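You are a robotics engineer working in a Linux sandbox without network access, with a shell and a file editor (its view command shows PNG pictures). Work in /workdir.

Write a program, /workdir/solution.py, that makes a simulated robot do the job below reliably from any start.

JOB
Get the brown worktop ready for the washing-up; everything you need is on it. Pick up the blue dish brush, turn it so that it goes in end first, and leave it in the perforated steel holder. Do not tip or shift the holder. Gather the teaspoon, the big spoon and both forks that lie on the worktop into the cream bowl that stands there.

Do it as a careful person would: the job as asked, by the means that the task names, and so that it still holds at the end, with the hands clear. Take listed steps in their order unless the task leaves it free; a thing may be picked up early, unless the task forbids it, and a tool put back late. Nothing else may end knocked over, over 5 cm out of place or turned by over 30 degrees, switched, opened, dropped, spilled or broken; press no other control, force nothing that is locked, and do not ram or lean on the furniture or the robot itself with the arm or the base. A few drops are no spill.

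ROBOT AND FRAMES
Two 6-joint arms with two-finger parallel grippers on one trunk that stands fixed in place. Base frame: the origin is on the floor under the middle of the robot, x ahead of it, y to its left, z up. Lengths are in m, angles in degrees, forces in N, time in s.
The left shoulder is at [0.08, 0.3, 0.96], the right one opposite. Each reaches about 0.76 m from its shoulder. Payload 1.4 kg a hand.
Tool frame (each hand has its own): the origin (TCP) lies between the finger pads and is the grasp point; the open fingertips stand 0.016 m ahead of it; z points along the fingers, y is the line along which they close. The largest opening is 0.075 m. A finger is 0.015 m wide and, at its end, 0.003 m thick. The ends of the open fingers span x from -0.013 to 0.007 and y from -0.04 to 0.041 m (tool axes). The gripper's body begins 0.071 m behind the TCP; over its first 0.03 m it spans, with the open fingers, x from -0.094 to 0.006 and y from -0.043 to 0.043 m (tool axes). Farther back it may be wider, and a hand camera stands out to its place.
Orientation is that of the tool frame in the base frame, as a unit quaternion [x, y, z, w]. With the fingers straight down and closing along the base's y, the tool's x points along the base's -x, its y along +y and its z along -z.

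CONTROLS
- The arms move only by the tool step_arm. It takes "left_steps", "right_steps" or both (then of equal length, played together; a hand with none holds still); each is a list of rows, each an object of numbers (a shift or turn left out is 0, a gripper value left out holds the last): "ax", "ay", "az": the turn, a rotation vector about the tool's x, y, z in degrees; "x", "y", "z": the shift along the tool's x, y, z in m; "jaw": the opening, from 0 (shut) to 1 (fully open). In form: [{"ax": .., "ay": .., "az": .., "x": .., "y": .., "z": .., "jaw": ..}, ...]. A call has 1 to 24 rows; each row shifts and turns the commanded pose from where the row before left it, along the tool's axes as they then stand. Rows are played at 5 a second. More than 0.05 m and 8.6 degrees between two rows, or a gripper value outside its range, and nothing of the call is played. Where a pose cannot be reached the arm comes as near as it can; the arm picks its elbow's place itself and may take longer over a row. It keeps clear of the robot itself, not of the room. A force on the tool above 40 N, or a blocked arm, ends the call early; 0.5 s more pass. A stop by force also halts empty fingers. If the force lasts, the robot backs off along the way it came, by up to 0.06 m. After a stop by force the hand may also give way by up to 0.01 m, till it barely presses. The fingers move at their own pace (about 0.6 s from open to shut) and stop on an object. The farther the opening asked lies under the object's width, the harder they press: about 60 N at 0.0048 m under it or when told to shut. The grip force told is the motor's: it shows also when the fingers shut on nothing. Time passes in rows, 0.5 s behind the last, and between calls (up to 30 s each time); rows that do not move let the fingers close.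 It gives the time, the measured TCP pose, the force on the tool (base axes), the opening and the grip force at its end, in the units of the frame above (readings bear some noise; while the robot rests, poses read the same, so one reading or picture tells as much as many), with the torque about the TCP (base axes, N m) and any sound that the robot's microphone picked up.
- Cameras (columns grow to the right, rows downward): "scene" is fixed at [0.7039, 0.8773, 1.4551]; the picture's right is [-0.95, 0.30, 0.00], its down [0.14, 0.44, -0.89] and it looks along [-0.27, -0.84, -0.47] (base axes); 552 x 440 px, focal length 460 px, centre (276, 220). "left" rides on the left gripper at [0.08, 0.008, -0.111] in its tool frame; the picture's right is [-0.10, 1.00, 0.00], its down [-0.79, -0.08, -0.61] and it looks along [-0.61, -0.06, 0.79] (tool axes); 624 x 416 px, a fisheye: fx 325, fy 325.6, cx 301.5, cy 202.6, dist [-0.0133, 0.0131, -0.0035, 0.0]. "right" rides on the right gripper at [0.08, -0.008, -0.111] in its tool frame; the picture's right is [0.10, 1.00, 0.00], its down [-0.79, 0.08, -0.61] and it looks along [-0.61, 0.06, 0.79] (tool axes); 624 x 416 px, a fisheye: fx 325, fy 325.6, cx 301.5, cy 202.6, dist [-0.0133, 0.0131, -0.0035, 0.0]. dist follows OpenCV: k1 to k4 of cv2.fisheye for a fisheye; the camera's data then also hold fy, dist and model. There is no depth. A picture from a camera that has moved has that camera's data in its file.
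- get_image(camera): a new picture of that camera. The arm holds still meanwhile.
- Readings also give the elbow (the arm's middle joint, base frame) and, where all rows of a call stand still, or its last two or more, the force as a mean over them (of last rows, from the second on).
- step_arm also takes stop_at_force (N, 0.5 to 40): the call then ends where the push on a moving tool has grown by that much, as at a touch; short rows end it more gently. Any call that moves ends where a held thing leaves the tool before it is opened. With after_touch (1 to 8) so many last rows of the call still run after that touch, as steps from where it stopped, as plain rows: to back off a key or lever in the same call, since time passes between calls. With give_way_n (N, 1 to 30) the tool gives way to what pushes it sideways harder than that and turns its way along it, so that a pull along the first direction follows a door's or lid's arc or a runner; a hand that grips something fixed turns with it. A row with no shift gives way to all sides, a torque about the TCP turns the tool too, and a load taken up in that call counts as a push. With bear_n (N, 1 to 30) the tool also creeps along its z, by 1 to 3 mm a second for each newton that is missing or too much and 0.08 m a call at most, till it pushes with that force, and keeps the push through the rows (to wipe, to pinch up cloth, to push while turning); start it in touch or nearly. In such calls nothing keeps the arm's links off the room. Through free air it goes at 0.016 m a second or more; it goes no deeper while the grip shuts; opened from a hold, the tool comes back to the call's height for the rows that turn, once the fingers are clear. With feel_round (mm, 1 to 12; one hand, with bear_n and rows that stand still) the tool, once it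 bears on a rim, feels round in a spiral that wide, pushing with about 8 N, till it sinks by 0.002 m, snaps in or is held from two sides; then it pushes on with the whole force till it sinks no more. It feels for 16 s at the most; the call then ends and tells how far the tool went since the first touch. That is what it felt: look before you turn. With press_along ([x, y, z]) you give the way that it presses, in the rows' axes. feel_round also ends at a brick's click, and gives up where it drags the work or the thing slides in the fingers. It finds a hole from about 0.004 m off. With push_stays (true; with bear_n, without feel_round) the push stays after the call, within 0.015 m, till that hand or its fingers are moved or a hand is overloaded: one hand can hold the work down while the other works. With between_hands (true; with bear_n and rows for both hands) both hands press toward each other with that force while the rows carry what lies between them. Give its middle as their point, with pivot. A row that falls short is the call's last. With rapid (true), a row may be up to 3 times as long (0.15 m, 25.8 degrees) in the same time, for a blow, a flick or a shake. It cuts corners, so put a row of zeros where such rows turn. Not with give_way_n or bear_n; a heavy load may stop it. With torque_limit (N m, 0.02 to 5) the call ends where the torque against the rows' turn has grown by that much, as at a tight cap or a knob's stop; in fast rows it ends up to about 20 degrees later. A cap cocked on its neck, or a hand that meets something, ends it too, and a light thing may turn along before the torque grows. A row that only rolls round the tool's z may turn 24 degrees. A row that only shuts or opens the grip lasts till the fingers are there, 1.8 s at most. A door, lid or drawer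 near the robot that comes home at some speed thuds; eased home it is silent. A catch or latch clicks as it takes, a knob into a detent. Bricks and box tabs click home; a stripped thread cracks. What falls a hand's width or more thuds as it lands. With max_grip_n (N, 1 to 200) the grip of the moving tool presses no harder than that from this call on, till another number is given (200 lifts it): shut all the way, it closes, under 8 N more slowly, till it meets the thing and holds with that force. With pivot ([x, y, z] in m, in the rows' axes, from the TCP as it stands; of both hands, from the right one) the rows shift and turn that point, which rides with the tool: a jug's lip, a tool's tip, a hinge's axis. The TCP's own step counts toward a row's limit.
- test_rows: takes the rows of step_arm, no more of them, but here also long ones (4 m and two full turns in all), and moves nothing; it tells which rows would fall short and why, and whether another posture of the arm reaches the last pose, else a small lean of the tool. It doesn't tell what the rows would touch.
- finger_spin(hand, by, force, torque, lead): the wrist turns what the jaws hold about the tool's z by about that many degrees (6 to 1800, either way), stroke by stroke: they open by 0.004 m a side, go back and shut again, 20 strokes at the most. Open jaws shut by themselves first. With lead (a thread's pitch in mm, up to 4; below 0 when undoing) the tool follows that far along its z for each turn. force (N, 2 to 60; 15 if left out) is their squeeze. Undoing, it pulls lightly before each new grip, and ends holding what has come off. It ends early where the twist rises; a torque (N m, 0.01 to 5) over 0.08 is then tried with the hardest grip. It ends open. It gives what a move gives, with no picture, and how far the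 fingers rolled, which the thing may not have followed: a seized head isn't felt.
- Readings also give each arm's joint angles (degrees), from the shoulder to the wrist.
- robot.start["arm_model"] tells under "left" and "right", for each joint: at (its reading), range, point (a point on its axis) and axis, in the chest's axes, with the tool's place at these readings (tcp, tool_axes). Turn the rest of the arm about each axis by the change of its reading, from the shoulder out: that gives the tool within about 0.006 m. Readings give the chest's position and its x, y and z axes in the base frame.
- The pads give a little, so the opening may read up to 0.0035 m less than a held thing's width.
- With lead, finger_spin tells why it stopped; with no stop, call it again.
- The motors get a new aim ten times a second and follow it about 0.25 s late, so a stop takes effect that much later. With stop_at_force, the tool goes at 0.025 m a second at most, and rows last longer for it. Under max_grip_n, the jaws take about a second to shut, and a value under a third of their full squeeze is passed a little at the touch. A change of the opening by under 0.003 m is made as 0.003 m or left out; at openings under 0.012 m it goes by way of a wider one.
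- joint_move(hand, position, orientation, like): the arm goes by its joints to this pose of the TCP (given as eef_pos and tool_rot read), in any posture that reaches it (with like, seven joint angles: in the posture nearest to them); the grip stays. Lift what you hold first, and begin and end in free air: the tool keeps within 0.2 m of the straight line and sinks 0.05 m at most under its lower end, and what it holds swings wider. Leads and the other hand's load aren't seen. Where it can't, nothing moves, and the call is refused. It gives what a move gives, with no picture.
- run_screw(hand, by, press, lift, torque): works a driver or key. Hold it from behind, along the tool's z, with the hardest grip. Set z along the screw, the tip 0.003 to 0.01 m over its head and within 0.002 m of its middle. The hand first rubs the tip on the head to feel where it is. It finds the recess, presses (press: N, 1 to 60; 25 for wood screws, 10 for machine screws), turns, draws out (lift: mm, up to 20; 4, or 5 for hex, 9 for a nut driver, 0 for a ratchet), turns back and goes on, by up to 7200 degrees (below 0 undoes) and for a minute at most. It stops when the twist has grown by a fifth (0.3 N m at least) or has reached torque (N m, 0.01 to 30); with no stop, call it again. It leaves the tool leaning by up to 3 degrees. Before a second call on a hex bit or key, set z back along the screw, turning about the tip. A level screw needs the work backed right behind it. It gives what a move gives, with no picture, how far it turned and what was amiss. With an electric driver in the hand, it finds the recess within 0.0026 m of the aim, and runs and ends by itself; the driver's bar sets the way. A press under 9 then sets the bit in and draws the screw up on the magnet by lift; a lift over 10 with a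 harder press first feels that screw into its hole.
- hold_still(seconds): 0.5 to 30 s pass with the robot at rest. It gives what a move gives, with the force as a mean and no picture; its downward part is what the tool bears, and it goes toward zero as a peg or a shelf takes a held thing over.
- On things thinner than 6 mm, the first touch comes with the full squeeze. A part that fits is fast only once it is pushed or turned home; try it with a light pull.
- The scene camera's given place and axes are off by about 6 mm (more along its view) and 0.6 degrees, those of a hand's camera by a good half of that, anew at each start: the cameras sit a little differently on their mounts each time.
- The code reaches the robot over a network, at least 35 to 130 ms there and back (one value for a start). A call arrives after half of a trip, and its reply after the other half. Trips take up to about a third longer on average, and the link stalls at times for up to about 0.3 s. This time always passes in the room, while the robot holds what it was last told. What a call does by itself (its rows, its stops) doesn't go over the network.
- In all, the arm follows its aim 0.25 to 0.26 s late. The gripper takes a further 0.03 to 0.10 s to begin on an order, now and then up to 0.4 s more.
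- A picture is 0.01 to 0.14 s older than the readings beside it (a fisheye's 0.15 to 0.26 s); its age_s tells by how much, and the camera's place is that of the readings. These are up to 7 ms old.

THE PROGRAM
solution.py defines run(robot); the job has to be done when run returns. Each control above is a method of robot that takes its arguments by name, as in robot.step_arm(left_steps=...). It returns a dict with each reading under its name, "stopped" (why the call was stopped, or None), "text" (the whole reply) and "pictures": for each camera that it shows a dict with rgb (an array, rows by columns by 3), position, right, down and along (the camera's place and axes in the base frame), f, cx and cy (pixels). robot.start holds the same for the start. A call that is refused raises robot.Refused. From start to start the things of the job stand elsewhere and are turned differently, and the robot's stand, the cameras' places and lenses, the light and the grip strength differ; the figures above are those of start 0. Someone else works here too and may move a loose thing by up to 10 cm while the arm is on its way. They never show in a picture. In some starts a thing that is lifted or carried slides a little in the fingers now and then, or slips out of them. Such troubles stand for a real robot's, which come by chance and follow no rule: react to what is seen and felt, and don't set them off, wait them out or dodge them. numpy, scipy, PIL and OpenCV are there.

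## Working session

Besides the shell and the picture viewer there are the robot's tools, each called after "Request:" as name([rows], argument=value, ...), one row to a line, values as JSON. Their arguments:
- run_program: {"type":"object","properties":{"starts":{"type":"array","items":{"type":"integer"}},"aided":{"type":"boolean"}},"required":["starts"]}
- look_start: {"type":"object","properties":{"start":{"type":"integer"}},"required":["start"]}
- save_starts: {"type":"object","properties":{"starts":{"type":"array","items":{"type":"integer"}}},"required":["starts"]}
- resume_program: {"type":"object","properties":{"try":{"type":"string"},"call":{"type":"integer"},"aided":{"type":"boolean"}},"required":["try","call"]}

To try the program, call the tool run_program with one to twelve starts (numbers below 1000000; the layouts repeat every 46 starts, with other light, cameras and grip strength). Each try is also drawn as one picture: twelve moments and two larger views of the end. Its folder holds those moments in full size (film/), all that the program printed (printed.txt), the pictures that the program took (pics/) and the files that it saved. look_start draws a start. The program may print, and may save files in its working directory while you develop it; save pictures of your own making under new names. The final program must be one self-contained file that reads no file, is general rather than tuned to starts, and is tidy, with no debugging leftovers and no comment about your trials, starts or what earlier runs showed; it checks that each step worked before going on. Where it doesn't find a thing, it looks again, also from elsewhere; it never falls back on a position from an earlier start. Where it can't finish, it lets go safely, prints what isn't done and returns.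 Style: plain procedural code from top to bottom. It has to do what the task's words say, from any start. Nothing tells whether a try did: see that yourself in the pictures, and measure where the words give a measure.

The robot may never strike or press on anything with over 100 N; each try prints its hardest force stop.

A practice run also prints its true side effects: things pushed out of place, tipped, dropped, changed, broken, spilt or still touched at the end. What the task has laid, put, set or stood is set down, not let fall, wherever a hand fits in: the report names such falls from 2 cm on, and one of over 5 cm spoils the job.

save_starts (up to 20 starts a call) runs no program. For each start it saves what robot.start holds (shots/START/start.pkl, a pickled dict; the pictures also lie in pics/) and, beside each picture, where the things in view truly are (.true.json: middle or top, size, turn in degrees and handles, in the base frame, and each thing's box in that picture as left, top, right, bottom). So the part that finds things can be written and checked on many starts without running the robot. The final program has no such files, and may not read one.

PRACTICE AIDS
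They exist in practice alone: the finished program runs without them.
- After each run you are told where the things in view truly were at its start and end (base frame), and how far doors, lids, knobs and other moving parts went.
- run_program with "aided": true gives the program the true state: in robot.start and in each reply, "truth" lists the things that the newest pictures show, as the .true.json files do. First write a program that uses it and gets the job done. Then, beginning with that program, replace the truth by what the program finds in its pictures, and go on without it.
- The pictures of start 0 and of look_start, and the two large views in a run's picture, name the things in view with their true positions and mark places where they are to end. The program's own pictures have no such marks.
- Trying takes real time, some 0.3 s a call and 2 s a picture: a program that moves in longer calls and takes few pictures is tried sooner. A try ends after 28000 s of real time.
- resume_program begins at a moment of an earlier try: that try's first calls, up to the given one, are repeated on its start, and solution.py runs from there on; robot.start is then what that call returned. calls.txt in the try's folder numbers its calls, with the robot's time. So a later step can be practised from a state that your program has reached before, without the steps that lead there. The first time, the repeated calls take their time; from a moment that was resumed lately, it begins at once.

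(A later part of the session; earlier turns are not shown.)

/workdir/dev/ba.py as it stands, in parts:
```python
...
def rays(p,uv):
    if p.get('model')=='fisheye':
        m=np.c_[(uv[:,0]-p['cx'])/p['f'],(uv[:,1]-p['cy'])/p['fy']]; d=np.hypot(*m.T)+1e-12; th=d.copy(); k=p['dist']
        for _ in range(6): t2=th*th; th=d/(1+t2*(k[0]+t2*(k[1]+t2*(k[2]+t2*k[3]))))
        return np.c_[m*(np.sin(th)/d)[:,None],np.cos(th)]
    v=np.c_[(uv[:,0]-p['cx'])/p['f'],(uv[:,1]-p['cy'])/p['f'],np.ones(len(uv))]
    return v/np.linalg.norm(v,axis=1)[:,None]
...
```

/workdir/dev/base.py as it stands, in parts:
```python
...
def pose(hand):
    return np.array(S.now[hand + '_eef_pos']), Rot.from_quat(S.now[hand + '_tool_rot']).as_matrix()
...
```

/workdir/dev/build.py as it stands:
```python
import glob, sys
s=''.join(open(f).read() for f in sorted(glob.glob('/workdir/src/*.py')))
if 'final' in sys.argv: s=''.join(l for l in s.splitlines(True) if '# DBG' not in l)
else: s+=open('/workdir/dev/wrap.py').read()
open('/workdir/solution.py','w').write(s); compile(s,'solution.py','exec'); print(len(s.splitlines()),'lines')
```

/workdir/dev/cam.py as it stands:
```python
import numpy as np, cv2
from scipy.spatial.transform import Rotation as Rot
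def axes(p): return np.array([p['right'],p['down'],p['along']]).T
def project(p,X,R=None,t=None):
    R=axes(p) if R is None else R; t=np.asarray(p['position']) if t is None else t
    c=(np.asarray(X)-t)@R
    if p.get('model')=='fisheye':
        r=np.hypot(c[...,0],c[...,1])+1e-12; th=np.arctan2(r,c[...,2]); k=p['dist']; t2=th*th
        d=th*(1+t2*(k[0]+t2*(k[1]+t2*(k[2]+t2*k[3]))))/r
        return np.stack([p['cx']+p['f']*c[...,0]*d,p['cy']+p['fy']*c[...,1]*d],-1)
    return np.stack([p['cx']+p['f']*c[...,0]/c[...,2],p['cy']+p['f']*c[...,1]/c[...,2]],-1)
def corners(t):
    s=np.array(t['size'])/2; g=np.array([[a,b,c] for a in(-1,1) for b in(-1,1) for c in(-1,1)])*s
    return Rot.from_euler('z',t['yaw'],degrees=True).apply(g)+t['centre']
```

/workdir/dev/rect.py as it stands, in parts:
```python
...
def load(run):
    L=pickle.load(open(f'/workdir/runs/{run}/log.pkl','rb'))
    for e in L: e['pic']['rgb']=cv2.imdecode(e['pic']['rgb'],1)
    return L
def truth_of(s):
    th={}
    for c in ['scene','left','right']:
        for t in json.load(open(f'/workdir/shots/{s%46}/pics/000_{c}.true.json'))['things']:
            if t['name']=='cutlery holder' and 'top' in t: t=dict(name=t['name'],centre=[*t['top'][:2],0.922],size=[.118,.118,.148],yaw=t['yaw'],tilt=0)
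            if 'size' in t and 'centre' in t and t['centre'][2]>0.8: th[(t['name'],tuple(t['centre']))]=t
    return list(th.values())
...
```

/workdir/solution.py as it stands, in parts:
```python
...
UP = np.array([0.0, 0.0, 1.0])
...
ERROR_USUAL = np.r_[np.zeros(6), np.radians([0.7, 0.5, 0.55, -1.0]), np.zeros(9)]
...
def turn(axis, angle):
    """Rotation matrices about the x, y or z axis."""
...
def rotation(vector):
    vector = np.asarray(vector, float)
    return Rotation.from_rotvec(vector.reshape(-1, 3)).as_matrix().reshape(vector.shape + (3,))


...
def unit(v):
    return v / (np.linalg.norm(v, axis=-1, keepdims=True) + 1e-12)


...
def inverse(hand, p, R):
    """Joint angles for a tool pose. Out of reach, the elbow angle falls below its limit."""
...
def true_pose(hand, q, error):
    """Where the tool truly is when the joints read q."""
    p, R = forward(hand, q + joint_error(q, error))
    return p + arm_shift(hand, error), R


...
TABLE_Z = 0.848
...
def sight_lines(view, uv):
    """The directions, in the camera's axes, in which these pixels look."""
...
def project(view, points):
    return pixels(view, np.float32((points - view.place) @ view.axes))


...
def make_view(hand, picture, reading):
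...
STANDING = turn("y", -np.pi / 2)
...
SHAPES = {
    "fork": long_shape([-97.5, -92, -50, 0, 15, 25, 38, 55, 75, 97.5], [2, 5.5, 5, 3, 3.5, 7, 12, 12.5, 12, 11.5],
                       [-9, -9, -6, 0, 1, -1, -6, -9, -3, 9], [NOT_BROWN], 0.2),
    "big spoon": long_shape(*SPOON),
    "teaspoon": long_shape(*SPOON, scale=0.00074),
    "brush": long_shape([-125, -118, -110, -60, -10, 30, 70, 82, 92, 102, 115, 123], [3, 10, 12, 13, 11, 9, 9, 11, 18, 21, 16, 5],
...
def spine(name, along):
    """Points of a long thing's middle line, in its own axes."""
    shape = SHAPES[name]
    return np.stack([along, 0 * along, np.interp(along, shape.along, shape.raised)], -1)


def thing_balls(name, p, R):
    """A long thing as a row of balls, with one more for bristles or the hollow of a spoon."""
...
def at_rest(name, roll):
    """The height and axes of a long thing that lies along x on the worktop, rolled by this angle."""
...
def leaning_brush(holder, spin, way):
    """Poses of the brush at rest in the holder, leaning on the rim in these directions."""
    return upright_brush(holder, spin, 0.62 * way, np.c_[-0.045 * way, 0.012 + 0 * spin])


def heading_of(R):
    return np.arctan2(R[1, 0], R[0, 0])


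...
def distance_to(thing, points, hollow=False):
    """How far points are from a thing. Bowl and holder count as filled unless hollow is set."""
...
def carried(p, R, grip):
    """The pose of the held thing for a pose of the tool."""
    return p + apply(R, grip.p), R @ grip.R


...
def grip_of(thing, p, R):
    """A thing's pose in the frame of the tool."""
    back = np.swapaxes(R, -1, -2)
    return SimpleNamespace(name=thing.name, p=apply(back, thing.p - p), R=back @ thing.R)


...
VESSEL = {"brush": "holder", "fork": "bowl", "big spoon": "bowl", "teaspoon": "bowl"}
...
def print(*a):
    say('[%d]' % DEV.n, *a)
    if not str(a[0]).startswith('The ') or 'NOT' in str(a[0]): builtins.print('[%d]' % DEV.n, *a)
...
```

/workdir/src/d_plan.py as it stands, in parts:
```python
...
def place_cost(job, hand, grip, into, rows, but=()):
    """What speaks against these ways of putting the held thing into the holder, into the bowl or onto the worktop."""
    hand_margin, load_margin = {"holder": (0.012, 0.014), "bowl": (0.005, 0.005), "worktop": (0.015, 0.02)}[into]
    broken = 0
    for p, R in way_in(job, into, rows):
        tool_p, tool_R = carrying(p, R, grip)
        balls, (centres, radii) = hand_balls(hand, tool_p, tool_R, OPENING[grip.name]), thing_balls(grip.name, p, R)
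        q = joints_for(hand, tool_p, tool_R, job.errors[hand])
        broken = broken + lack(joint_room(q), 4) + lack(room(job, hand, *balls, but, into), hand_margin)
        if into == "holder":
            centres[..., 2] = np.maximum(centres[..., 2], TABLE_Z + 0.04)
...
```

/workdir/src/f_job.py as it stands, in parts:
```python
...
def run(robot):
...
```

Request:
run_program(starts=[3,1,0,5], aided=true)

```text
start 3: the program ran to its end; ended at 110 s after 61 calls; force stops 0; side effects: none; picture: runs/010_start3/film.png
truly, at the start (base frame, m): dish brush middle [0.496, -0.436, 0.868], turned 171.0 degrees; teaspoon middle [0.452, -0.193, 0.855], turned -16.0 degrees; bowl top [0.518, -0.035, 0.863], turned 113.0 degrees; spoon middle [0.52, -0.335, 0.857], turned 0.0 degrees; fork middle [0.659, 0.105, 0.859], turned 180.0 degrees; fork middle [0.471, 0.276, 0.859], turned 12.0 degrees; cutlery holder middle [0.62, -0.24, 0.922], turned -90.0 degrees; sliding worktop middle [0.597, -0.16, 0.837], slid to 0.0 (shut 0.0, open 0.305); salt shaker middle [0.69, 0.296, 0.892], turned -90.0 degrees; bowl middle [0.518, -0.035, 0.879], turned 113.0 degrees; cutlery drawer middle [0.59, 0.274, 0.564], slid to 0.0 (shut 0.0, open 0.3); breakfast board middle [0.56, -0.17, 0.571], turned -90.0 degrees
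truly, at the end (base frame, m): dish brush middle [0.496, -0.436, 0.868], turned 171.0 degrees; cutlery holder top [0.62, -0.24, 0.852], turned -90.0 degrees; teaspoon middle [0.452, -0.193, 0.855], turned -16.0 degrees; bowl top [0.518, -0.035, 0.863], turned 113.0 degrees; spoon middle [0.52, -0.335, 0.857], turned 0.0 degrees; fork middle [0.659, 0.105, 0.859], turned 180.0 degrees; fork middle [0.471, 0.276, 0.859], turned 12.0 degrees; cutlery holder middle [0.62, -0.24, 0.922], turned -90.0 degrees; sliding worktop middle [0.597, -0.16, 0.837], slid to 0.0 (shut 0.0, open 0.305); bowl middle [0.518, -0.035, 0.879], turned 113.0 degrees
truly, parts that move: sliding worktop slides from 0 (shut) to 305 (open) mm: 0 at the start, 0 to 0 on the way, 0 at the end; cutlery drawer slides from 0 (shut) to 300 (open) mm: 0 at the start, 0 to 0 on the way, 0 at the end; narrow seat headrest slides from 0 (shut) to 60 (open) mm: -0 at the start, -0 to -0 on the way, -0 at the end; passenger headrest slides from 0 (shut) to 60 (open) mm: -0 at the start, -0 to -0 on the way, -0 at the end
[61] Traceback (most recent call last):
  File "solution.py", line 1353, in run
    try: _run(Spy(robot))
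         ~~~~^^^^^^^^^^^^
  File "solution.py", line 1297, in run
    put_away(job, key)
    ~~~~~~~~^^^^^^^^^^
  File "solution.py", line 1284, in put_away
    put_in(job, key, *pick_up(job, key))
                      ~~~~~~~^^^^^^^^^^
  File "solution.py", line 1153, in pick_up
    if track(job, key, views, True) is None:
       ~~~~~^^^^^^^^^^^^^^^^^^^^^^^
  File "solution.py", line 1063, in track
    if thorough or np.linalg.norm(new.p - old.p) > 0.012: report(job, key + "?" * (new.fit < FAIR_FIT or new.seen < 0.3), new)  # DBG
                                                                            ~~~~^~~~~~~~~~~~~~~~~~~~~~~~~~~~~~~~~~~~~~~~
TypeError: can't multiply sequence by non-int of type 'numpy.bool'

[61] calls 61 real 142 s cpu 30

start 1: the program ran to its end; ended at 114 s after 61 calls; force stops 0; side effects: none; picture: runs/010_start1/film.png
truly, at the start (base frame, m): dish brush middle [0.5, -0.21, 0.868], turned 0.0 degrees; cutlery holder top [0.691, -0.043, 0.852], turned -111.0 degrees; teaspoon middle [0.431, -0.026, 0.855], turned -105.0 degrees; bowl top [0.435, 0.15, 0.863], turned -92.0 degrees; spoon middle [0.433, -0.142, 0.857], turned -2.0 degrees; fork middle [0.519, 0.281, 0.859], turned -8.0 degrees; fork middle [0.476, 0.407, 0.859], turned -156.0 degrees; bowl middle [0.435, 0.15, 0.879], turned -92.0 degrees; sliding worktop middle [0.547, 0.04, 0.837], slid to 0.0 (shut 0.0, open 0.305); salt shaker middle [0.64, 0.497, 0.892], turned -90.0 degrees; bowl middle [0.468, 0.179, 0.6], turned -90.0 degrees; bowl middle [0.468, 0.161, 0.6], turned -91.0 degrees; plate middle [0.5, 0.1, 0.58], turned -90.0 degrees; plate middle [0.5, 0.09, 0.58], turned -90.0 degrees; cutlery holder middle [0.691, -0.043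, 0.922], turned -111.0 degrees; cutlery drawer middle [0.54, 0.474, 0.564], slid to 0.0 (shut 0.0, open 0.3)
truly, at the end (base frame, m): dish brush middle [0.5, -0.21, 0.868], turned 0.0 degrees; teaspoon middle [0.431, -0.026, 0.855], turned -105.0 degrees; bowl top [0.435, 0.15, 0.863], turned -92.0 degrees; spoon middle [0.433, -0.142, 0.857], turned -2.0 degrees; fork middle [0.519, 0.281, 0.859], turned -8.0 degrees; fork middle [0.476, 0.407, 0.859], turned -156.0 degrees; cutlery holder middle [0.691, -0.043, 0.922], turned -111.0 degrees; sliding worktop middle [0.547, 0.04, 0.837], slid to 0.0 (shut 0.0, open 0.305); bowl middle [0.435, 0.15, 0.879], turned -92.0 degrees; salt shaker middle [0.64, 0.497, 0.892], turned -90.0 degrees; rosette sticker middle [0.789, -0.044, 1.12], turned -90.0 degrees
truly, parts that move: sliding worktop slides from 0 (shut) to 305 (open) mm: 0 at the start, 0 to 0 on the way, 0 at the end; cutlery drawer slides from 0 (shut) to 300 (open) mm: 0 at the start, 0 to 0 on the way, 0 at the end; passenger headrest slides from 0 (shut) to 60 (open) mm: -0 at the start, -0 to -0 on the way, -0 at the end; narrow seat headrest slides from 0 (shut) to 60 (open) mm: -0 at the start, -0 to -0 on the way, -0 at the end
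[61] Traceback (most recent call last):
  File "solution.py", line 1353, in run
    try: _run(Spy(robot))
         ~~~~^^^^^^^^^^^^
  File "solution.py", line 1297, in run
    put_away(job, key)
    ~~~~~~~~^^^^^^^^^^
  File "solution.py", line 1284, in put_away
    put_in(job, key, *pick_up(job, key))
                      ~~~~~~~^^^^^^^^^^
  File "solution.py", line 1153, in pick_up
    if track(job, key, views, True) is None:
       ~~~~~^^^^^^^^^^^^^^^^^^^^^^^
  File "solution.py", line 1063, in track
    if thorough or np.linalg.norm(new.p - old.p) > 0.012: report(job, key + "?" * (new.fit < FAIR_FIT or new.seen < 0.3), new)  # DBG
                                                                            ~~~~^~~~~~~~~~~~~~~~~~~~~~~~~~~~~~~~~~~~~~~~
TypeError: can't multiply sequence by non-int of type 'numpy.bool'

[61] calls 61 real 152 s cpu 31

start 0: the program ran to its end; ended at 117 s after 61 calls; force stops 0; side effects: none; picture: runs/010_start0/film.png
truly, at the start (base frame, m): dish brush middle [0.614, -0.429, 0.868], turned -1.0 degrees; cutlery holder top [0.72, -0.276, 0.852], turned 124.0 degrees; teaspoon middle [0.449, -0.27, 0.855], turned -167.0 degrees; bowl top [0.51, -0.068, 0.863], turned 160.0 degrees; spoon middle [0.52, -0.335, 0.857], turned 0.0 degrees; fork middle [0.516, 0.082, 0.859], turned 179.0 degrees; fork middle [0.52, 0.334, 0.859], turned -52.0 degrees; salt shaker middle [0.69, 0.336, 0.892], turned -90.0 degrees; cutlery drawer middle [0.59, 0.274, 0.564], slid to 0.0 (shut 0.0, open 0.3); bowl middle [0.51, -0.068, 0.879], turned 160.0 degrees
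truly, at the end (base frame, m): dish brush middle [0.614, -0.429, 0.868], turned -1.0 degrees; cutlery holder top [0.72, -0.276, 0.852], turned 124.0 degrees; teaspoon middle [0.449, -0.27, 0.855], turned -167.0 degrees; bowl top [0.51, -0.068, 0.863], turned 160.0 degrees; spoon middle [0.52, -0.335, 0.857], turned 0.0 degrees; fork middle [0.516, 0.082, 0.859], turned 179.0 degrees; fork middle [0.52, 0.334, 0.859], turned -52.0 degrees; cutlery holder middle [0.72, -0.276, 0.922], turned 124.0 degrees; sliding worktop middle [0.597, -0.16, 0.837], slid to 0.0 (shut 0.0, open 0.305); rosette sticker middle [0.839, -0.244, 1.12], turned -90.0 degrees; bowl middle [0.51, -0.068, 0.879], turned 160.0 degrees; passenger headrest middle [0.897, -0.253, 1.1], slid to -0.0 (shut 0.0, open 0.06)
truly, parts that move: cutlery drawer slides from 0 (shut) to 300 (open) mm: 0 at the start, 0 to 0 on the way, 0 at the end; sliding worktop slides from 0 (shut) to 305 (open) mm: 0 at the start, 0 to 0 on the way, 0 at the end; narrow seat headrest slides from 0 (shut) to 60 (open) mm: -0 at the start, -0 to -0 on the way, -0 at the end; passenger headrest slides from 0 (shut) to 60 (open) mm: -0 at the start, -0 to -0 on the way, -0 at the end
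[61] Traceback (most recent call last):
  File "solution.py", line 1353, in run
    try: _run(Spy(robot))
         ~~~~^^^^^^^^^^^^
  File "solution.py", line 1297, in run
    put_away(job, key)
    ~~~~~~~~^^^^^^^^^^
  File "solution.py", line 1284, in put_away
    put_in(job, key, *pick_up(job, key))
                      ~~~~~~~^^^^^^^^^^
  File "solution.py", line 1153, in pick_up
    if track(job, key, views, True) is None:
       ~~~~~^^^^^^^^^^^^^^^^^^^^^^^
  File "solution.py", line 1063, in track
    if thorough or np.linalg.norm(new.p - old.p) > 0.012: report(job, key + "?" * (new.fit < FAIR_FIT or new.seen < 0.3), new)  # DBG
                                                                            ~~~~^~~~~~~~~~~~~~~~~~~~~~~~~~~~~~~~~~~~~~~~
TypeError: can't multiply sequence by non-int of type 'numpy.bool'

[61] calls 61 real 151 s cpu 31

start 5: the program ran to its end; ended at 116 s after 61 calls; force stops 0; side effects: none; picture: runs/010_start5/film.png
truly, at the start (base frame, m): dish brush middle [0.472, -0.463, 0.868], turned 171.0 degrees; cutlery holder top [0.564, -0.273, 0.852], turned 89.0 degrees; teaspoon middle [0.39, -0.255, 0.855], turned 20.0 degrees; bowl top [0.519, -0.091, 0.863], turned -166.0 degrees; spoon middle [0.47, -0.385, 0.857], turned 0.0 degrees; fork middle [0.499, 0.051, 0.859], turned -177.0 degrees; fork middle [0.382, 0.18, 0.859], turned -78.0 degrees; salt shaker middle [0.64, 0.266, 0.892], turned -90.0 degrees; cutlery drawer middle [0.54, 0.224, 0.564], slid to 0.0 (shut 0.0, open 0.3); bowl middle [0.519, -0.091, 0.879], turned -166.0 degrees
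truly, at the end (base frame, m): dish brush middle [0.472, -0.463, 0.868], turned 171.0 degrees; teaspoon middle [0.39, -0.255, 0.855], turned 20.0 degrees; bowl top [0.519, -0.091, 0.863], turned -166.0 degrees; spoon middle [0.47, -0.385, 0.857], turned 0.0 degrees; fork middle [0.499, 0.051, 0.859], turned -177.0 degrees; fork middle [0.382, 0.18, 0.859], turned -78.0 degrees; cutlery holder middle [0.564, -0.273, 0.922], turned 89.0 degrees; sliding worktop middle [0.547, -0.21, 0.837], slid to 0.0 (shut 0.0, open 0.305); bowl middle [0.519, -0.091, 0.879], turned -166.0 degrees; salt shaker middle [0.64, 0.266, 0.892], turned -90.0 degrees; rosette sticker middle [0.789, -0.294, 1.12], turned -90.0 degrees
truly, parts that move: cutlery drawer slides from 0 (shut) to 300 (open) mm: 0 at the start, 0 to 0 on the way, 0 at the end; sliding worktop slides from 0 (shut) to 305 (open) mm: 0 at the start, 0 to 0 on the way, 0 at the end; narrow seat headrest slides from 0 (shut) to 60 (open) mm: -0 at the start, -0 to -0 on the way, -0 at the end; passenger headrest slides from 0 (shut) to 60 (open) mm: -0 at the start, -0 to -0 on the way, -0 at the end
[61] Traceback (most recent call last):
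  File "solution.py", line 1353, in run
    try: _run(Spy(robot))
         ~~~~^^^^^^^^^^^^
  File "solution.py", line 1297, in run
    put_away(job, key)
    ~~~~~~~~^^^^^^^^^^
  File "solution.py", line 1284, in put_away
    put_in(job, key, *pick_up(job, key))
                      ~~~~~~~^^^^^^^^^^
  File "solution.py", line 1153, in pick_up
    if track(job, key, views, True) is None:
       ~~~~~^^^^^^^^^^^^^^^^^^^^^^^
  File "solution.py", line 1063, in track
    if thorough or np.linalg.norm(new.p - old.p) > 0.012: report(job, key + "?" * (new.fit < FAIR_FIT or new.seen < 0.3), new)  # DBG
                                                                            ~~~~^~~~~~~~~~~~~~~~~~~~~~~~~~~~~~~~~~~~~~~~
TypeError: can't multiply sequence by non-int of type 'numpy.bool'

[61] calls 61 real 151 s cpu 31
```

```bash
cd /workdir && sed -i 's/key + "?" \* (new.fit < FAIR_FIT or new.seen < 0.3)/key + "?" * bool(new.fit < FAIR_FIT or new.seen < 0.3)/' src/f_job.py && python3 dev/build.py && cat > dev/mock.py <<'E'
"""Kinematic stand-in: smoke tests of the job's logic. usage: mock.py layout [events]; events: slip:KEY:N move:KEY:dx:dy miss:KEY slide:KEY"""
import sys,os,pickle; sys.path.insert(0,'/workdir/dev')
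from rect import truth_of
os.makedirs(f'/tmp/mock{sys.argv[1]}',exist_ok=True); os.chdir(f'/tmp/mock{sys.argv[1]}')
exec(compile(open('/workdir/solution.py').read(),'/workdir/solution.py','exec'))
S0=pickle.load(open('/workdir/shots/3/start.pkl','rb')); NM={'dish brush':'brush','cutlery holder':'holder','spoon':'big spoon'}
rng=np.random.default_rng(1); TEX=cv2.GaussianBlur(rng.random((800,800)).astype('f'),(0,0),2); TEX=1+(TEX-.5)*4
class Mock:
    class Refused(Exception): pass
    def __init__(s,l,ev):
        s.ev=[e.split(':') for e in ev]; s.th={}; s.held=None; s.gap=dict(left=.075,right=.075); s.pose={}; s.cam={}; s.count=0
        for t in truth_of(l):
            n=NM.get(t['name'],t['name'])
            if n in SHAPES: s.th[n if n not in s.th else 'fork2']=SimpleNamespace(name=n,p=np.r_[t['centre'][:2],TABLE_Z if SHAPES[n].stands else t['centre'][2]],R=STANDING if SHAPES[n].stands else turn('z',np.radians(t['yaw'])))
        for h in s.gap:
            s.pose[h]=[np.array(S0[h+'_eef_pos']),Rotation.from_quat(S0[h+'_tool_rot']).as_matrix()]; v=s.cam[h]=make_view(h,S0['pictures'][h],S0)
            v.rays=sight_lines(v,np.stack(np.meshgrid(np.arange(624.),np.arange(416.)),-1).reshape(-1,2))
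        s.start=s.read(); s.start['pictures']={h:s.pic(h) for h in s.gap}
    def true(s,h): return true_pose(h,inverse(h,*s.pose[h]),ERROR_USUAL)
    def read(s,stop=None):
        r=dict(stopped=stop,text='',pictures={},truth=[dict(name=t.name,centre=t.p,yaw=round(np.degrees(heading_of(t.R))),tilt=round(np.degrees(np.arccos(t.R[2,2])))) for t in s.th.values()])
        for h,(p,R) in s.pose.items(): r.update({h+'_eef_pos':p.copy(),h+'_tool_rot':Rotation.from_matrix(R).as_quat(),h+'_finger_gap':s.gap[h],h+'_contact_force':0,h+'_grasp_force':0})
        return r
    def pic(s,h):
        v=s.cam[h]; p,R=s.true(h); v.place,v.axes=p+R@v.mount_place,R@v.mount_axes; d=v.rays@v.axes.T
        hit=v.place+d*((TABLE_Z-v.place[2])/np.minimum(d[:,2],-1e-3))[:,None]; m=np.float32(hit[:,:2]*500+400).reshape(416,624,2)
        im=np.uint8(np.clip(cv2.remap(TEX,m,None,1,borderValue=1)[...,None]*[70,45,43],0,255))
        for t in sorted(s.th.values(),key=lambda t:(t.name!='bowl',-np.linalg.norm(t.p-v.place))):
            sh=SHAPES[t.name]; ring=turn('z',np.linspace(0,6.28,40))@[1,0,0]
            if sh.stands: parts=[t.p+np.vstack([ring*sh.radius*(.6 if t.name=='bowl' else 1),ring*sh.radius+sh.height*UP])]; col=(200,190,160) if t.name!='holder' else (130,130,135)
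            else:
                P=spine(t.name,sh.along); ring=turn('x',np.linspace(0,6.28,12))@[0,1,0]*[1,1,sh.roundness]; col=(30,50,170) if t.name=='brush' else (85,90,100)
                parts=[t.p+np.vstack([P[i]+ring*sh.half_width[i],P[i+1]+ring*sh.half_width[i+1]])@t.R.T for i in range(len(P)-1)]
            for q in parts:
                if (unit(q-v.place)@v.axes[:,2]).min()>0: cv2.fillConvexPoly(im,cv2.convexHull(np.int32(project(v,q)*16)),col,cv2.LINE_AA,4)
        p,R=s.pose[h]; A=R@v.mount_axes
        return dict(S0['pictures'][h],rgb=im,position=p+R@v.mount_place,right=A[:,0],down=A[:,1],along=A[:,2])
    def drop(s,roll=0):
        h,k,g=s.held; s.held=None; t=s.th[k]; H,B=s.th['holder'],s.th['bowl']; end=t.p-.125*t.R[:,0]
        if k=='brush' and np.linalg.norm((end-H.p)[:2])<.05: (t.p,),(t.R,)=leaning_brush(H,np.zeros(1),unit(t.R[None,:2,0]))
        elif np.linalg.norm((t.p-B.p)[:2])<.06:
            for _ in range(9): c,r=thing_balls(t.name,t.p,t.R); t.p=t.p-UP*(distance_to(B,c,True)-r).min()
        else: z,R=at_rest(t.name,roll); t.p=np.r_[t.p[:2],z]; t.R=turn('z',heading_of(t.R))@R
    def step_arm(s,**k):
        (h,rows),=[(n[:-6],v) for n,v in k.items()]; assert len(rows)<=24
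        for r in rows:
            p,R=s.pose[h]; d=np.array([r.get(a,0) for a in 'xyz']); w=np.radians([r.get('a'+a,0) for a in 'xyz']); assert np.linalg.norm(d)<.05 and np.linalg.norm(w)<.15
            s.pose[h]=[p+R@d,R@rotation(w)]; p,R=s.true(h)
            if 'jaw' in r:
                if s.held and s.held[0]==h and r['jaw']>.1: s.drop()
                s.gap[h]=r['jaw']*.075
                for key,t in s.th.items():
                    if r['jaw']==0 and not SHAPES[t.name].stands and distance_to(t,p[None])[0]<.009:
                        if ['miss',key] in s.ev: s.ev.remove(['miss',key]); continue
                        s.held=(h,key,grip_of(t,p+.005*UP,R)); s.gap[h]=.017 if key=='brush' else .005; s.count=0
            for e in list(s.ev):
                if e[0]=='move' and np.linalg.norm(p-s.th[e[1]].p)<float((e+[.12])[4]): s.th[e[1]].p=s.th[e[1]].p+[float(e[2]),float(e[3]),0]; s.ev.remove(e); print('EVENT',e)
            if s.held and s.held[0]==h:
                _,key,g=s.held; s.count+=1; s.th[key].p,s.th[key].R=carried(p,R,g)
                for e in list(s.ev):
                    if e[1]==key and e[0]=='slide' and s.count==10: g.p=turn('y',float(e[2]))@g.p+[.012,0,0]; g.R=turn('y',float(e[2]))@g.R; s.ev.remove(e); print('EVENT',e)
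                    if e[1]==key and e[0]=='slip' and s.count==int(e[2]): s.drop(np.pi); s.gap[h]=0; s.ev.remove(e); print('EVENT',e); return s.read('the thing left the tool')
        return s.read()
    def hold_still(s,seconds): return s.read()
    def get_image(s,camera): return dict(s.read(),pictures={camera:s.pic(camera)})
M=Mock(int(sys.argv[1]),sys.argv[2:]); run(M)
print({k:int(1e3*np.linalg.norm((t.p-M.th[VESSEL[t.name]].p)[:2])) for k,t in M.th.items() if t.name in VESSEL})
E
export OMP_NUM_THREADS=1 OPENBLAS_NUM_THREADS=1; (timeout 550 python3 dev/mock.py 3 > /tmp/m1 2>&1 & timeout 550 python3 dev/mock.py 1 slip:brush:8 move:teaspoon:0.06:-0.03 miss:fork "slide:big spoon:0.2" slip:fork2:9 move:bowl:0.07:0:0.1 > /tmp/m2 2>&1; wait); tail -20 /tmp/m1 /tmp/m2
```

```text
1357 linestail: option used in invalid context -- 2
```

```bash
tail -n 12 /tmp/m1; echo ----; tail -n 22 /tmp/m2; echo ---; cut -c1-140 /tmp/mock3/log.txt | sed -n 9,45p
```

```text
  File "/workdir/solution.py", line 1325, in call
    r = getattr(s.r, n)(**k); DEV.n += 1
  File "/workdir/dev/mock.py", line 63, in step_arm
    return s.read()
           ~~~~~~^^
  File "/workdir/dev/mock.py", line 21, in read
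    r=dict(stopped=stop,text='',pictures={},truth=[dict(name=t.name,centre=t.p,yaw=round(np.degrees(heading_of(t.R))),tilt=round(np.degrees(np.arccos(t.R[2,2])))) for t in s.th.values()])
                                                                                                                           ~~~~~^^^^^^^^^^^^^^^^^^^^^^^^^^^^^^^^^
ValueError: cannot convert float NaN to integer

[548] calls 548 real 181 s cpu 182
[548] {'brush': 24, 'teaspoon': 12, 'big spoon': 21, 'fork': 198, 'fork2': 15}
----
                      ~~~~~~~^^^^^^^^^^
  File "/workdir/solution.py", line 1173, in pick_up
    set_gap(job, hand, 0)
    ~~~~~~~^^^^^^^^^^^^^^
  File "/workdir/solution.py", line 946, in set_gap
    play(job, hand, [{"jaw": float(np.clip(gap / FULL_GAP, 0, 1))}])
    ~~~~^^^^^^^^^^^^^^^^^^^^^^^^^^^^^^^^^^^^^^^^^^^^^^^^^^^^^^^^^^^^
  File "/workdir/solution.py", line 876, in play
    job.now = job.robot.step_arm(**{hand + "_steps": rows[first:first + 24]})
              ~~~~~~~~~~~~~~~~~~^^^^^^^^^^^^^^^^^^^^^^^^^^^^^^^^^^^^^^^^^^^^^
  File "/workdir/solution.py", line 1325, in call
    r = getattr(s.r, n)(**k); DEV.n += 1
  File "/workdir/dev/mock.py", line 63, in step_arm
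    return s.read()
           ~~~~~~^^
  File "/workdir/dev/mock.py", line 21, in read
    r=dict(stopped=stop,text='',pictures={},truth=[dict(name=t.name,centre=t.p,yaw=round(np.degrees(heading_of(t.R))),tilt=round(np.degrees(np.arccos(t.R[2,2])))) for t in s.th.values()])
                                                                                                                           ~~~~~^^^^^^^^^^^^^^^^^^^^^^^^^^^^^^^^^
ValueError: cannot convert float NaN to integer

[205] calls 205 real 87 s cpu 87
[205] {'brush': 25, 'teaspoon': 63, 'big spoon': 300, 'fork': 131, 'fork2': 258}
---
   [61] brush          0.98/1.00 at [ 496. -436.  869.] yaw 171 tilt 1 err [-0.  0.  1.] true 171/0
   plan brush right 3 [ 0.06  0.28 -0.01  0.    1.31 -0.38  0.33  0.    0.   -0.22  0.37 -0.   -0.04] 0.0 0.0
   [65] brush          0.98/1.00 at [ 496. -436.  869.] yaw 171 tilt 1 err [ 0. -0.  1.] true 171/0
   [68] brush          0.98/1.00 at [ 497. -436.  869.] yaw 171 tilt 1 err [ 1. -0.  1.] true 171/0
   at grasp [ -2.53  -2.3  -10.65] 0
   gap 0.017 0 0
   place [ 1.27 -0.33  0.38 -0.   -0.   -0.2   0.39 -0.   -0.04] 0.0
   [83] holder         0.70/0.78 at [ 620. -239.] err [0. 1.]
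   [85] held before    0.00/0.00 at [ 577. -191. 1132.] yaw 119 tilt 68 err [-1.  6. -2.] true 119/69
   [85] held brush     0.91/0.57 at [ 575. -195. 1133.] yaw 119 tilt 68 err [-3.  2. -1.] true 119/69
   place [ 1.29 -0.32  0.35 -0.    0.   -0.23  0.36 -0.   -0.04] 0.0
   [97] let go         0.00/0.00 at [ 593. -233.  965.] yaw 110 tilt 67 err [-3.  2. -1.] true 112/67
   [103] brush in       0.06/0.80 at [ 636. -218.  964.] yaw 47 tilt 93 err [41. 16. 96.] true 112/0
[103] Setback: the brush doesn't show in the holder.
   [114] brush found    0.22/0.38 at [ 569. -228.  871.] yaw 91 tilt 2 err [-27.   6.   3.] true 112/0
   [114] brush found    0.21/0.24 at [ 647. -189.  870.] yaw 152 tilt 0 err [51. 46.  2.] true 112/0
   [114] brush found    0.18/0.45 at [ 574. -280.  868.] yaw -45 tilt 2 err [-22. -46.  -0.] true 112/0
   [114] brush in       0.18/0.43 at [ 632. -218.  961.] yaw 54 tilt 70 err [36. 16. 93.] true 112/0
   [150] brush found    0.20/0.56 at [454. 269. 866.] yaw -167 tilt 1 err [-142.  504.   -2.] true 112/0
   [150] brush found    0.19/0.54 at [ 400. -179.  868.] yaw 164 tilt 1 err [-196.   56.    0.] true 112/0
   [150] brush in       0.10/0.50 at [ 630. -218.  964.] yaw 59 tilt 114 err [34. 16. 96.] true 112/0
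[150] Setback: the brush is nowhere to be seen.
   [159] brush found    0.24/0.73 at [ 527. -336.  869.] yaw 179 tilt 1 err [ -69. -101.    1.] true 112/0
   [159] brush found    0.23/0.42 at [ 645. -422.  869.] yaw -82 tilt 1 err [  49. -187.    1.] true 112/0
   [159] brush found    0.18/0.60 at [ 527. -368.  869.] yaw -155 tilt 2 err [ -69. -133.    1.] true 112/0
   [159] brush in       0.16/0.49 at [ 634. -218.  961.] yaw 55 tilt 70 err [38. 17. 93.] true 112/0
   [195] brush found    0.20/0.57 at [454. 269. 866.] yaw -167 tilt 2 err [-142.  504.   -2.] true 112/0
   [195] brush found    0.19/0.53 at [ 399. -180.  868.] yaw 165 tilt 1 err [-197.   54.    0.] true 112/0
   [195] brush found    0.18/0.32 at [ 558. -263.  870.] yaw 135 tilt 0 err [-37. -29.   2.] true 112/0
   [195] brush in       0.10/0.50 at [ 630. -218.  963.] yaw 58 tilt 114 err [35. 16. 95.] true 112/0
[195] Setback: the brush is nowhere to be seen.
   [204] brush found    0.51/0.34 at [ 638. -200.  867.] yaw 138 tilt 91 err [42. 34. -1.] true 112/0
   [204] brush found    0.31/0.45 at [ 402. -176.  870.] yaw 163 tilt 0 err [-194.   58.    2.] true 112/0
   [204] brush found    0.24/0.64 at [ 489. -208.  869.] yaw 45 tilt 1 err [-107.   27.    1.] true 112/0
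   [207] brush?         0.27/0.11 at [ 640. -211.  867.] yaw 142 tilt 92 err [44. 24. -1.] true 112/0
[207] Setback: the brush doesn't show where it was.
   [216] brush found    0.24/0.54 at [ 523. -326.  872.] yaw 174 tilt 2 err [-73. -91.   4.] true 112/0
```

```bash
cd /workdir && sed -i 's/np.arccos(t.R\[2,2\])/np.arccos(np.clip(t.R[2,2],-1,1))/; s/(end-H.p)\[:2\])<.05/(end-H.p)[:2])<.07/' dev/mock.py && sed -i 's/^S0=pickle.load/FRICTION*=0; S0=pickle.load/' dev/mock.py && sed -i 's/"holder": (0.012, 0.014)/"holder": (0.012, 0.019)/' src/d_plan.py && python3 dev/build.py; export OMP_NUM_THREADS=1 OPENBLAS_NUM_THREADS=1; (timeout 550 python3 dev/mock.py 3 > /tmp/m1 2>&1 & timeout 550 python3 dev/mock.py 1 slip:brush:8 move:teaspoon:0.06:-0.03 miss:fork "slide:big spoon:0.2" slip:fork2:9 move:bowl:0.07:0:0.1 > /tmp/m2 2>&1; wait); tail -n 12 /tmp/m1; echo ----; tail -n 22 /tmp/m2
```

```text
1357 lines
[230] calls 230 real 87 s cpu 87
[230] {'brush': 27, 'teaspoon': 10, 'big spoon': 22, 'fork': 20, 'fork2': 22}
----
[71] EVENT ['slip', 'brush', '8']
[72] Setback: the brush isn't in the fingers.
[123] EVENT ['move', 'teaspoon', '0.06', '-0.03']
[151] EVENT ['move', 'bowl', '0.07', '0', '0.1']
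[175] EVENT ['slide', 'big spoon', '0.2']
[207] Setback: the first fork isn't in the fingers.
[268] EVENT ['slip', 'fork2', '9']
[269] Setback: the second fork isn't in the fingers.
[284] Setback: the second fork can't be reached where it lies.
[287] Setback: the second fork can't be reached where it lies.
[290] Setback: the second fork can't be reached where it lies.
[293] Setback: the second fork can't be reached where it lies.
[296] Setback: the second fork can't be reached where it lies.
[299] Setback: the second fork can't be reached where it lies.
[302] Setback: the second fork can't be reached where it lies.
[303] The second fork is NOT in the bowl.
[303] calls 303 real 356 s cpu 354
[303] {'brush': 24, 'teaspoon': 65, 'big spoon': 32, 'fork': 22, 'fork2': 240}
```

```bash
cut -c1-170 /tmp/mock1/log.txt | sed -n '/move.*teaspoon/,/slide/p' | head -30; echo ...; cut -c1-170 /tmp/mock1/log.txt | sed -n '/slip.*fork2/,$p' | head -14
```

```text
[123] EVENT ['move', 'teaspoon', '0.06', '-0.03']
   [126] teaspoon       0.99/1.00 at [491. -56. 855.] yaw -104 tilt 0 err [ 0.  0. -0.] true -105/0
   [130] teaspoon       0.99/1.00 at [491. -56. 855.] yaw -105 tilt 0 err [ 0.  0. -0.] true -105/0
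   [130] bowl?          0.19/0.06 at [445. 139.] err [ 10. -11.]
   plan teaspoon right 3 [ 0.01  0.35  0.    0.    3.81  0.23 -0.04  0.01  0.01  0.05] 0.0 0.0
   [134] teaspoon       0.99/1.00 at [491. -55. 855.] yaw -105 tilt 0 err [ 0.  1. -0.] true -105/0
   [137] teaspoon       0.99/1.00 at [491. -55. 855.] yaw -105 tilt 0 err [ 0.  1. -0.] true -105/0
   at grasp [-0.06 -0.04 -5.03] 0
   gap 0.005 0 0
   place [4.   0.24 0.   0.01 0.01 0.05] 0.0
   [148] bowl           0.51/1.00 at [434. 146.] err [-1. -4.]
   [150] held before    0.00/0.00 at [439. 153. 946.] yaw -131 tilt 13 err [1. 1. 0.] true -131/14
   [150] held teaspoon  0.74/0.53 at [438. 152. 945.] yaw -131 tilt 17 err [-1. -0. -0.] true -131/14
   place [4.19 0.23 0.   0.   0.01 0.05] 0.0
[151] EVENT ['move', 'bowl', '0.07', '0', '0.1']
   [153] let go         0.00/0.00 at [439. 154. 896.] yaw -120 tilt 13 err [-1. -0. -0.] true -120/17
   [159] teaspoon in    0.64/0.84 at [408. 113. 901.] yaw -122 tilt 8 err [-31. -41.  46.] true -120/0
   [164] big spoon      0.99/1.00 at [ 433. -142.  857.] yaw -2 tilt 0 err [ 0. -0. -0.] true -2/0
   plan big spoon right 0 [ 0.   -0.01  0.09  0.01  5.36  0.18  0.27 -0.02  0.02  0.06] 0.0 0.0
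   [168] big spoon      0.94/0.61 at [ 433. -141.  857.] yaw -2 tilt 0 err [-0.  1. -0.] true -2/0
   [168] bowl           0.64/0.69 at [505. 148.] err [-0. -2.]
   [171] big spoon      0.94/0.61 at [ 434. -142.  856.] yaw -1 tilt 0 err [ 1.  0. -1.] true -2/0
   at grasp [-0.06 -0.03 -5.01] 0
   gap 0.005 0 0
   place [ 5.27  0.18  0.37 -0.01  0.02  0.06] 0.0
[175] EVENT ['slide', 'big spoon', '0.2']
...
[268] EVENT ['slip', 'fork2', '9']
   STOP call 269 the thing left the tool
[269] Setback: the second fork isn't in the fingers.
   [281] second fork found 0.92/0.55 at [477. 390. 849.] yaw -163 tilt 175 err [-2.  0. -1.] true -163/175
   [281] second fork found 0.40/0.31 at [482. 357. 850.] yaw 175 tilt 168 err [  2. -32.   0.] true -163/175
   [284] second fork    0.99/1.00 at [478. 390. 849.] yaw -163 tilt 175 err [-1.  0. -1.] true -163/175
   plan second fork left 3 [-0.03  0.08 -0.    0.05  0.83 -0.02  1.69  0.   -0.03  0.1 ] 0.96 0.01
[284] Setback: the second fork can't be reached where it lies.
   [287] second fork    0.99/1.00 at [478. 390. 849.] yaw -163 tilt 175 err [-1.  0. -1.] true -163/175
   plan second fork left 3 [-0.03  0.09 -0.    0.03  5.34  0.18 -1.61  0.03  0.05  0.13] 0.96 0.0
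[287] Setback: the second fork can't be reached where it lies.
   [290] second fork    0.99/1.00 at [478. 390. 849.] yaw -163 tilt 175 err [-1.  0. -1.] true -163/175
   plan second fork left 3 [-0.03  0.09  0.    0.02  3.35  0.06 -1.56  0.05  0.05  0.07] 0.96 0.04
[290] Setback: the second fork can't be reached where it lies.
```

Request:
run_program(starts=[3,1,0], aided=true)

```text
start 3: the program ran to its end; ended at 1256 s after 501 calls; force stops 0; side effects: bowl was pushed out of place; fork was dropped, not set down; teaspoon was let fall 3 cm into its place; fork was let fall 9 cm into its place; picture: runs/011_start3/film.png
truly, at the start (base frame, m): dish brush middle [0.496, -0.436, 0.868], turned 171.0 degrees; teaspoon middle [0.452, -0.193, 0.855], turned -16.0 degrees; bowl top [0.518, -0.035, 0.863], turned 113.0 degrees; spoon middle [0.52, -0.335, 0.857], turned 0.0 degrees; fork middle [0.659, 0.105, 0.859], turned 180.0 degrees; fork middle [0.471, 0.276, 0.859], turned 12.0 degrees; cutlery holder middle [0.62, -0.24, 0.922], turned -90.0 degrees; sliding worktop middle [0.597, -0.16, 0.837], slid to 0.0 (shut 0.0, open 0.305); salt shaker middle [0.69, 0.296, 0.892], turned -90.0 degrees; bowl middle [0.518, -0.035, 0.879], turned 113.0 degrees; cutlery drawer middle [0.59, 0.274, 0.564], slid to 0.0 (shut 0.0, open 0.3); breakfast board middle [0.56, -0.17, 0.571], turned -90.0 degrees
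truly, at the end (base frame, m): dish brush middle [0.604, -0.216, 0.955], turned 98.0 degrees; teaspoon middle [0.535, 0.02, 0.855], turned 35.0 degrees; bowl top [0.567, -0.1, 0.863], turned 137.0 degrees; spoon middle [0.543, -0.034, 0.857], turned 13.0 degrees; fork middle [0.57, 0.122, 0.859], turned -177.0 degrees; fork middle [0.547, -0.144, 0.901], turned 64.0 degrees; cutlery holder middle [0.62, -0.24, 0.922], turned -90.0 degrees
truly, parts that move: sliding worktop slides from 0 (shut) to 305 (open) mm: 0 at the start, 0 to 0 on the way, 0 at the end; cutlery drawer slides from 0 (shut) to 300 (open) mm: 0 at the start, 0 to 0 on the way, 0 at the end; narrow seat headrest slides from 0 (shut) to 60 (open) mm: -0 at the start, -0 to -0 on the way, -0 at the end; passenger headrest slides from 0 (shut) to 60 (open) mm: -0 at the start, -0 to -0 on the way, -0 at the end; plate drawer slides from 0 (shut) to 300 (open) mm: 0 at the start, 0 to 0 on the way, 0 at the end
[173] Setback: the bowl doesn't show where it was.
[182] Setback: the right hand doesn't get where it should.
[187] Setback: the right hand doesn't get where it should.
[220] Setback: the teaspoon can't be reached where it lies.
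[223] Setback: the teaspoon can't be reached where it lies.
[226] Setback: the teaspoon can't be reached where it lies.
[238] Setback: the teaspoon can't be reached where it lies.
[241] Setback: the teaspoon can't be reached where it lies.
[264] Setback: the bowl doesn't show where it was.
[318] Setback: the bowl doesn't show where it was.
[389] Setback: the second fork can't be reached where it lies.
[392] Setback: the second fork can't be reached where it lies.
[395] Setback: the second fork can't be reached where it lies.
[398] Setback: the second fork can't be reached where it lies.
[401] Setback: the second fork can't be reached where it lies.
[420] Setback: the second fork isn't in the fingers.
[456] Setback: the bowl doesn't show where it was.
[500] Setback: the second fork isn't in the fingers.
[501] The teaspoon is NOT in the bowl.
[501] The second fork is NOT in the bowl.
[501] calls 501 real 2289 s cpu 711

start 1: the program ran to its end; ended at 1219 s after 562 calls; force stops 0; side effects: fork was let fall 5 cm into its place; picture: runs/011_start1/film.png
truly, at the start (base frame, m): dish brush middle [0.5, -0.21, 0.868], turned 0.0 degrees; cutlery holder top [0.691, -0.043, 0.852], turned -111.0 degrees; teaspoon middle [0.431, -0.026, 0.855], turned -105.0 degrees; bowl top [0.435, 0.15, 0.863], turned -92.0 degrees; spoon middle [0.433, -0.142, 0.857], turned -2.0 degrees; fork middle [0.519, 0.281, 0.859], turned -8.0 degrees; fork middle [0.476, 0.407, 0.859], turned -156.0 degrees; bowl middle [0.435, 0.15, 0.879], turned -92.0 degrees; sliding worktop middle [0.547, 0.04, 0.837], slid to 0.0 (shut 0.0, open 0.305); salt shaker middle [0.64, 0.497, 0.892], turned -90.0 degrees; bowl middle [0.468, 0.179, 0.6], turned -90.0 degrees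; bowl middle [0.468, 0.161, 0.6], turned -91.0 degrees; plate middle [0.5, 0.1, 0.58], turned -90.0 degrees; plate middle [0.5, 0.09, 0.58], turned -90.0 degrees; cutlery holder middle [0.691, -0.043, 0.922], turned -111.0 degrees; cutlery drawer middle [0.54, 0.474, 0.564], slid to 0.0 (shut 0.0, open 0.3)
truly, at the end (base frame, m): dish brush middle [0.5, -0.21, 0.868], turned 0.0 degrees; cutlery holder top [0.691, -0.043, 0.852], turned -111.0 degrees; teaspoon middle [0.448, 0.155, 0.89], turned -138.0 degrees; bowl top [0.43, 0.149, 0.863], turned -91.0 degrees; spoon middle [0.386, 0.277, 0.856], turned 44.0 degrees; fork middle [0.482, 0.25, 0.899], turned -97.0 degrees; fork middle [0.441, 0.116, 0.903], turned 123.0 degrees; bowl middle [0.43, 0.149, 0.879], turned -91.0 degrees; salt shaker middle [0.64, 0.497, 0.892], turned -90.0 degrees
truly, parts that move: sliding worktop slides from 0 (shut) to 305 (open) mm: 0 at the start, 0 to 0 on the way, 0 at the end; cutlery drawer slides from 0 (shut) to 300 (open) mm: 0 at the start, 0 to 0 on the way, 0 at the end; passenger headrest slides from 0 (shut) to 60 (open) mm: -0 at the start, -0 to -0 on the way, -0 at the end; narrow seat headrest slides from 0 (shut) to 60 (open) mm: -0 at the start, -0 to -0 on the way, -0 at the end; plate drawer slides from 0 (shut) to 300 (open) mm: 0 at the start, 0 to 0 on the way, 0 at the end
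[89] Setback: the brush doesn't stay in its place.
[123] Setback: the brush doesn't stay in its place.
[157] Setback: the brush doesn't stay in its place.
[191] Setback: the brush doesn't stay in its place.
[225] Setback: the brush doesn't stay in its place.
[259] Setback: the brush doesn't stay in its place.
[293] Setback: the brush doesn't stay in its place.
[327] Setback: the brush doesn't stay in its place.
[562] The brush is NOT in the holder.
[562] calls 562 real 1798 s cpu 462

start 0: the program ran to its end; ended at 2223 s after 1159 calls; force stops 0; side effects: bowl was pushed out of place; picture: runs/011_start0/film.png
truly, at the start (base frame, m): dish brush middle [0.614, -0.429, 0.868], turned -1.0 degrees; cutlery holder top [0.72, -0.276, 0.852], turned 124.0 degrees; teaspoon middle [0.449, -0.27, 0.855], turned -167.0 degrees; bowl top [0.51, -0.068, 0.863], turned 160.0 degrees; spoon middle [0.52, -0.335, 0.857], turned 0.0 degrees; fork middle [0.516, 0.082, 0.859], turned 179.0 degrees; fork middle [0.52, 0.334, 0.859], turned -52.0 degrees; salt shaker middle [0.69, 0.336, 0.892], turned -90.0 degrees; cutlery drawer middle [0.59, 0.274, 0.564], slid to 0.0 (shut 0.0, open 0.3); bowl middle [0.51, -0.068, 0.879], turned 160.0 degrees
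truly, at the end (base frame, m): dish brush middle [0.713, -0.25, 0.954], turned 85.0 degrees; teaspoon middle [0.565, -0.183, 0.855], turned -168.0 degrees; bowl top [0.608, -0.102, 0.863], turned -177.0 degrees; spoon middle [0.559, -0.102, 0.899], turned 24.0 degrees; fork middle [0.542, -0.221, 0.859], turned -165.0 degrees; fork middle [0.544, -0.002, 0.859], turned 70.0 degrees
truly, parts that move: cutlery drawer slides from 0 (shut) to 300 (open) mm: 0 at the start, 0 to 0 on the way, 0 at the end; sliding worktop slides from 0 (shut) to 305 (open) mm: 0 at the start, 0 to 0 on the way, 0 at the end; narrow seat headrest slides from 0 (shut) to 60 (open) mm: -0 at the start, -0 to -0 on the way, -0 at the end; passenger headrest slides from 0 (shut) to 60 (open) mm: -0 at the start, -0 to -0 on the way, -0 at the end; plate drawer slides from 0 (shut) to 300 (open) mm: 0 at the start, 0 to 0 on the way, 0 at the end
[130] Setback: the bowl doesn't show where it was.
[190] Setback: the bowl is nowhere to be seen.
[240] Setback: the bowl doesn't show where it was.
[329] Setback: the bowl doesn't show where it was.
[470] Setback: the bowl doesn't show where it was.
[528] Setback: the bowl is nowhere to be seen.
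[574] Setback: the bowl doesn't show where it was.
[668] Setback: the bowl doesn't show where it was.
[729] Setback: the bowl is nowhere to be seen.
[774] Setback: the bowl is nowhere to be seen.
[807] Setback: the first fork isn't in the fingers.
[832] Setback: the bowl doesn't show where it was.
[888] Setback: the bowl is nowhere to be seen.
[933] Setback: the bowl is nowhere to be seen.
[978] Setback: the bowl is nowhere to be seen.
[1023] Setback: the bowl is nowhere to be seen.
[1068] Setback: the bowl is nowhere to be seen.
[1113] Setback: the bowl is nowhere to be seen.
[1158] Setback: the bowl is nowhere to be seen.
[1159] The first fork is NOT in the bowl.
[1159] The second fork is NOT in the bowl.
[1159] calls 1159 real 3347 s cpu 507
```

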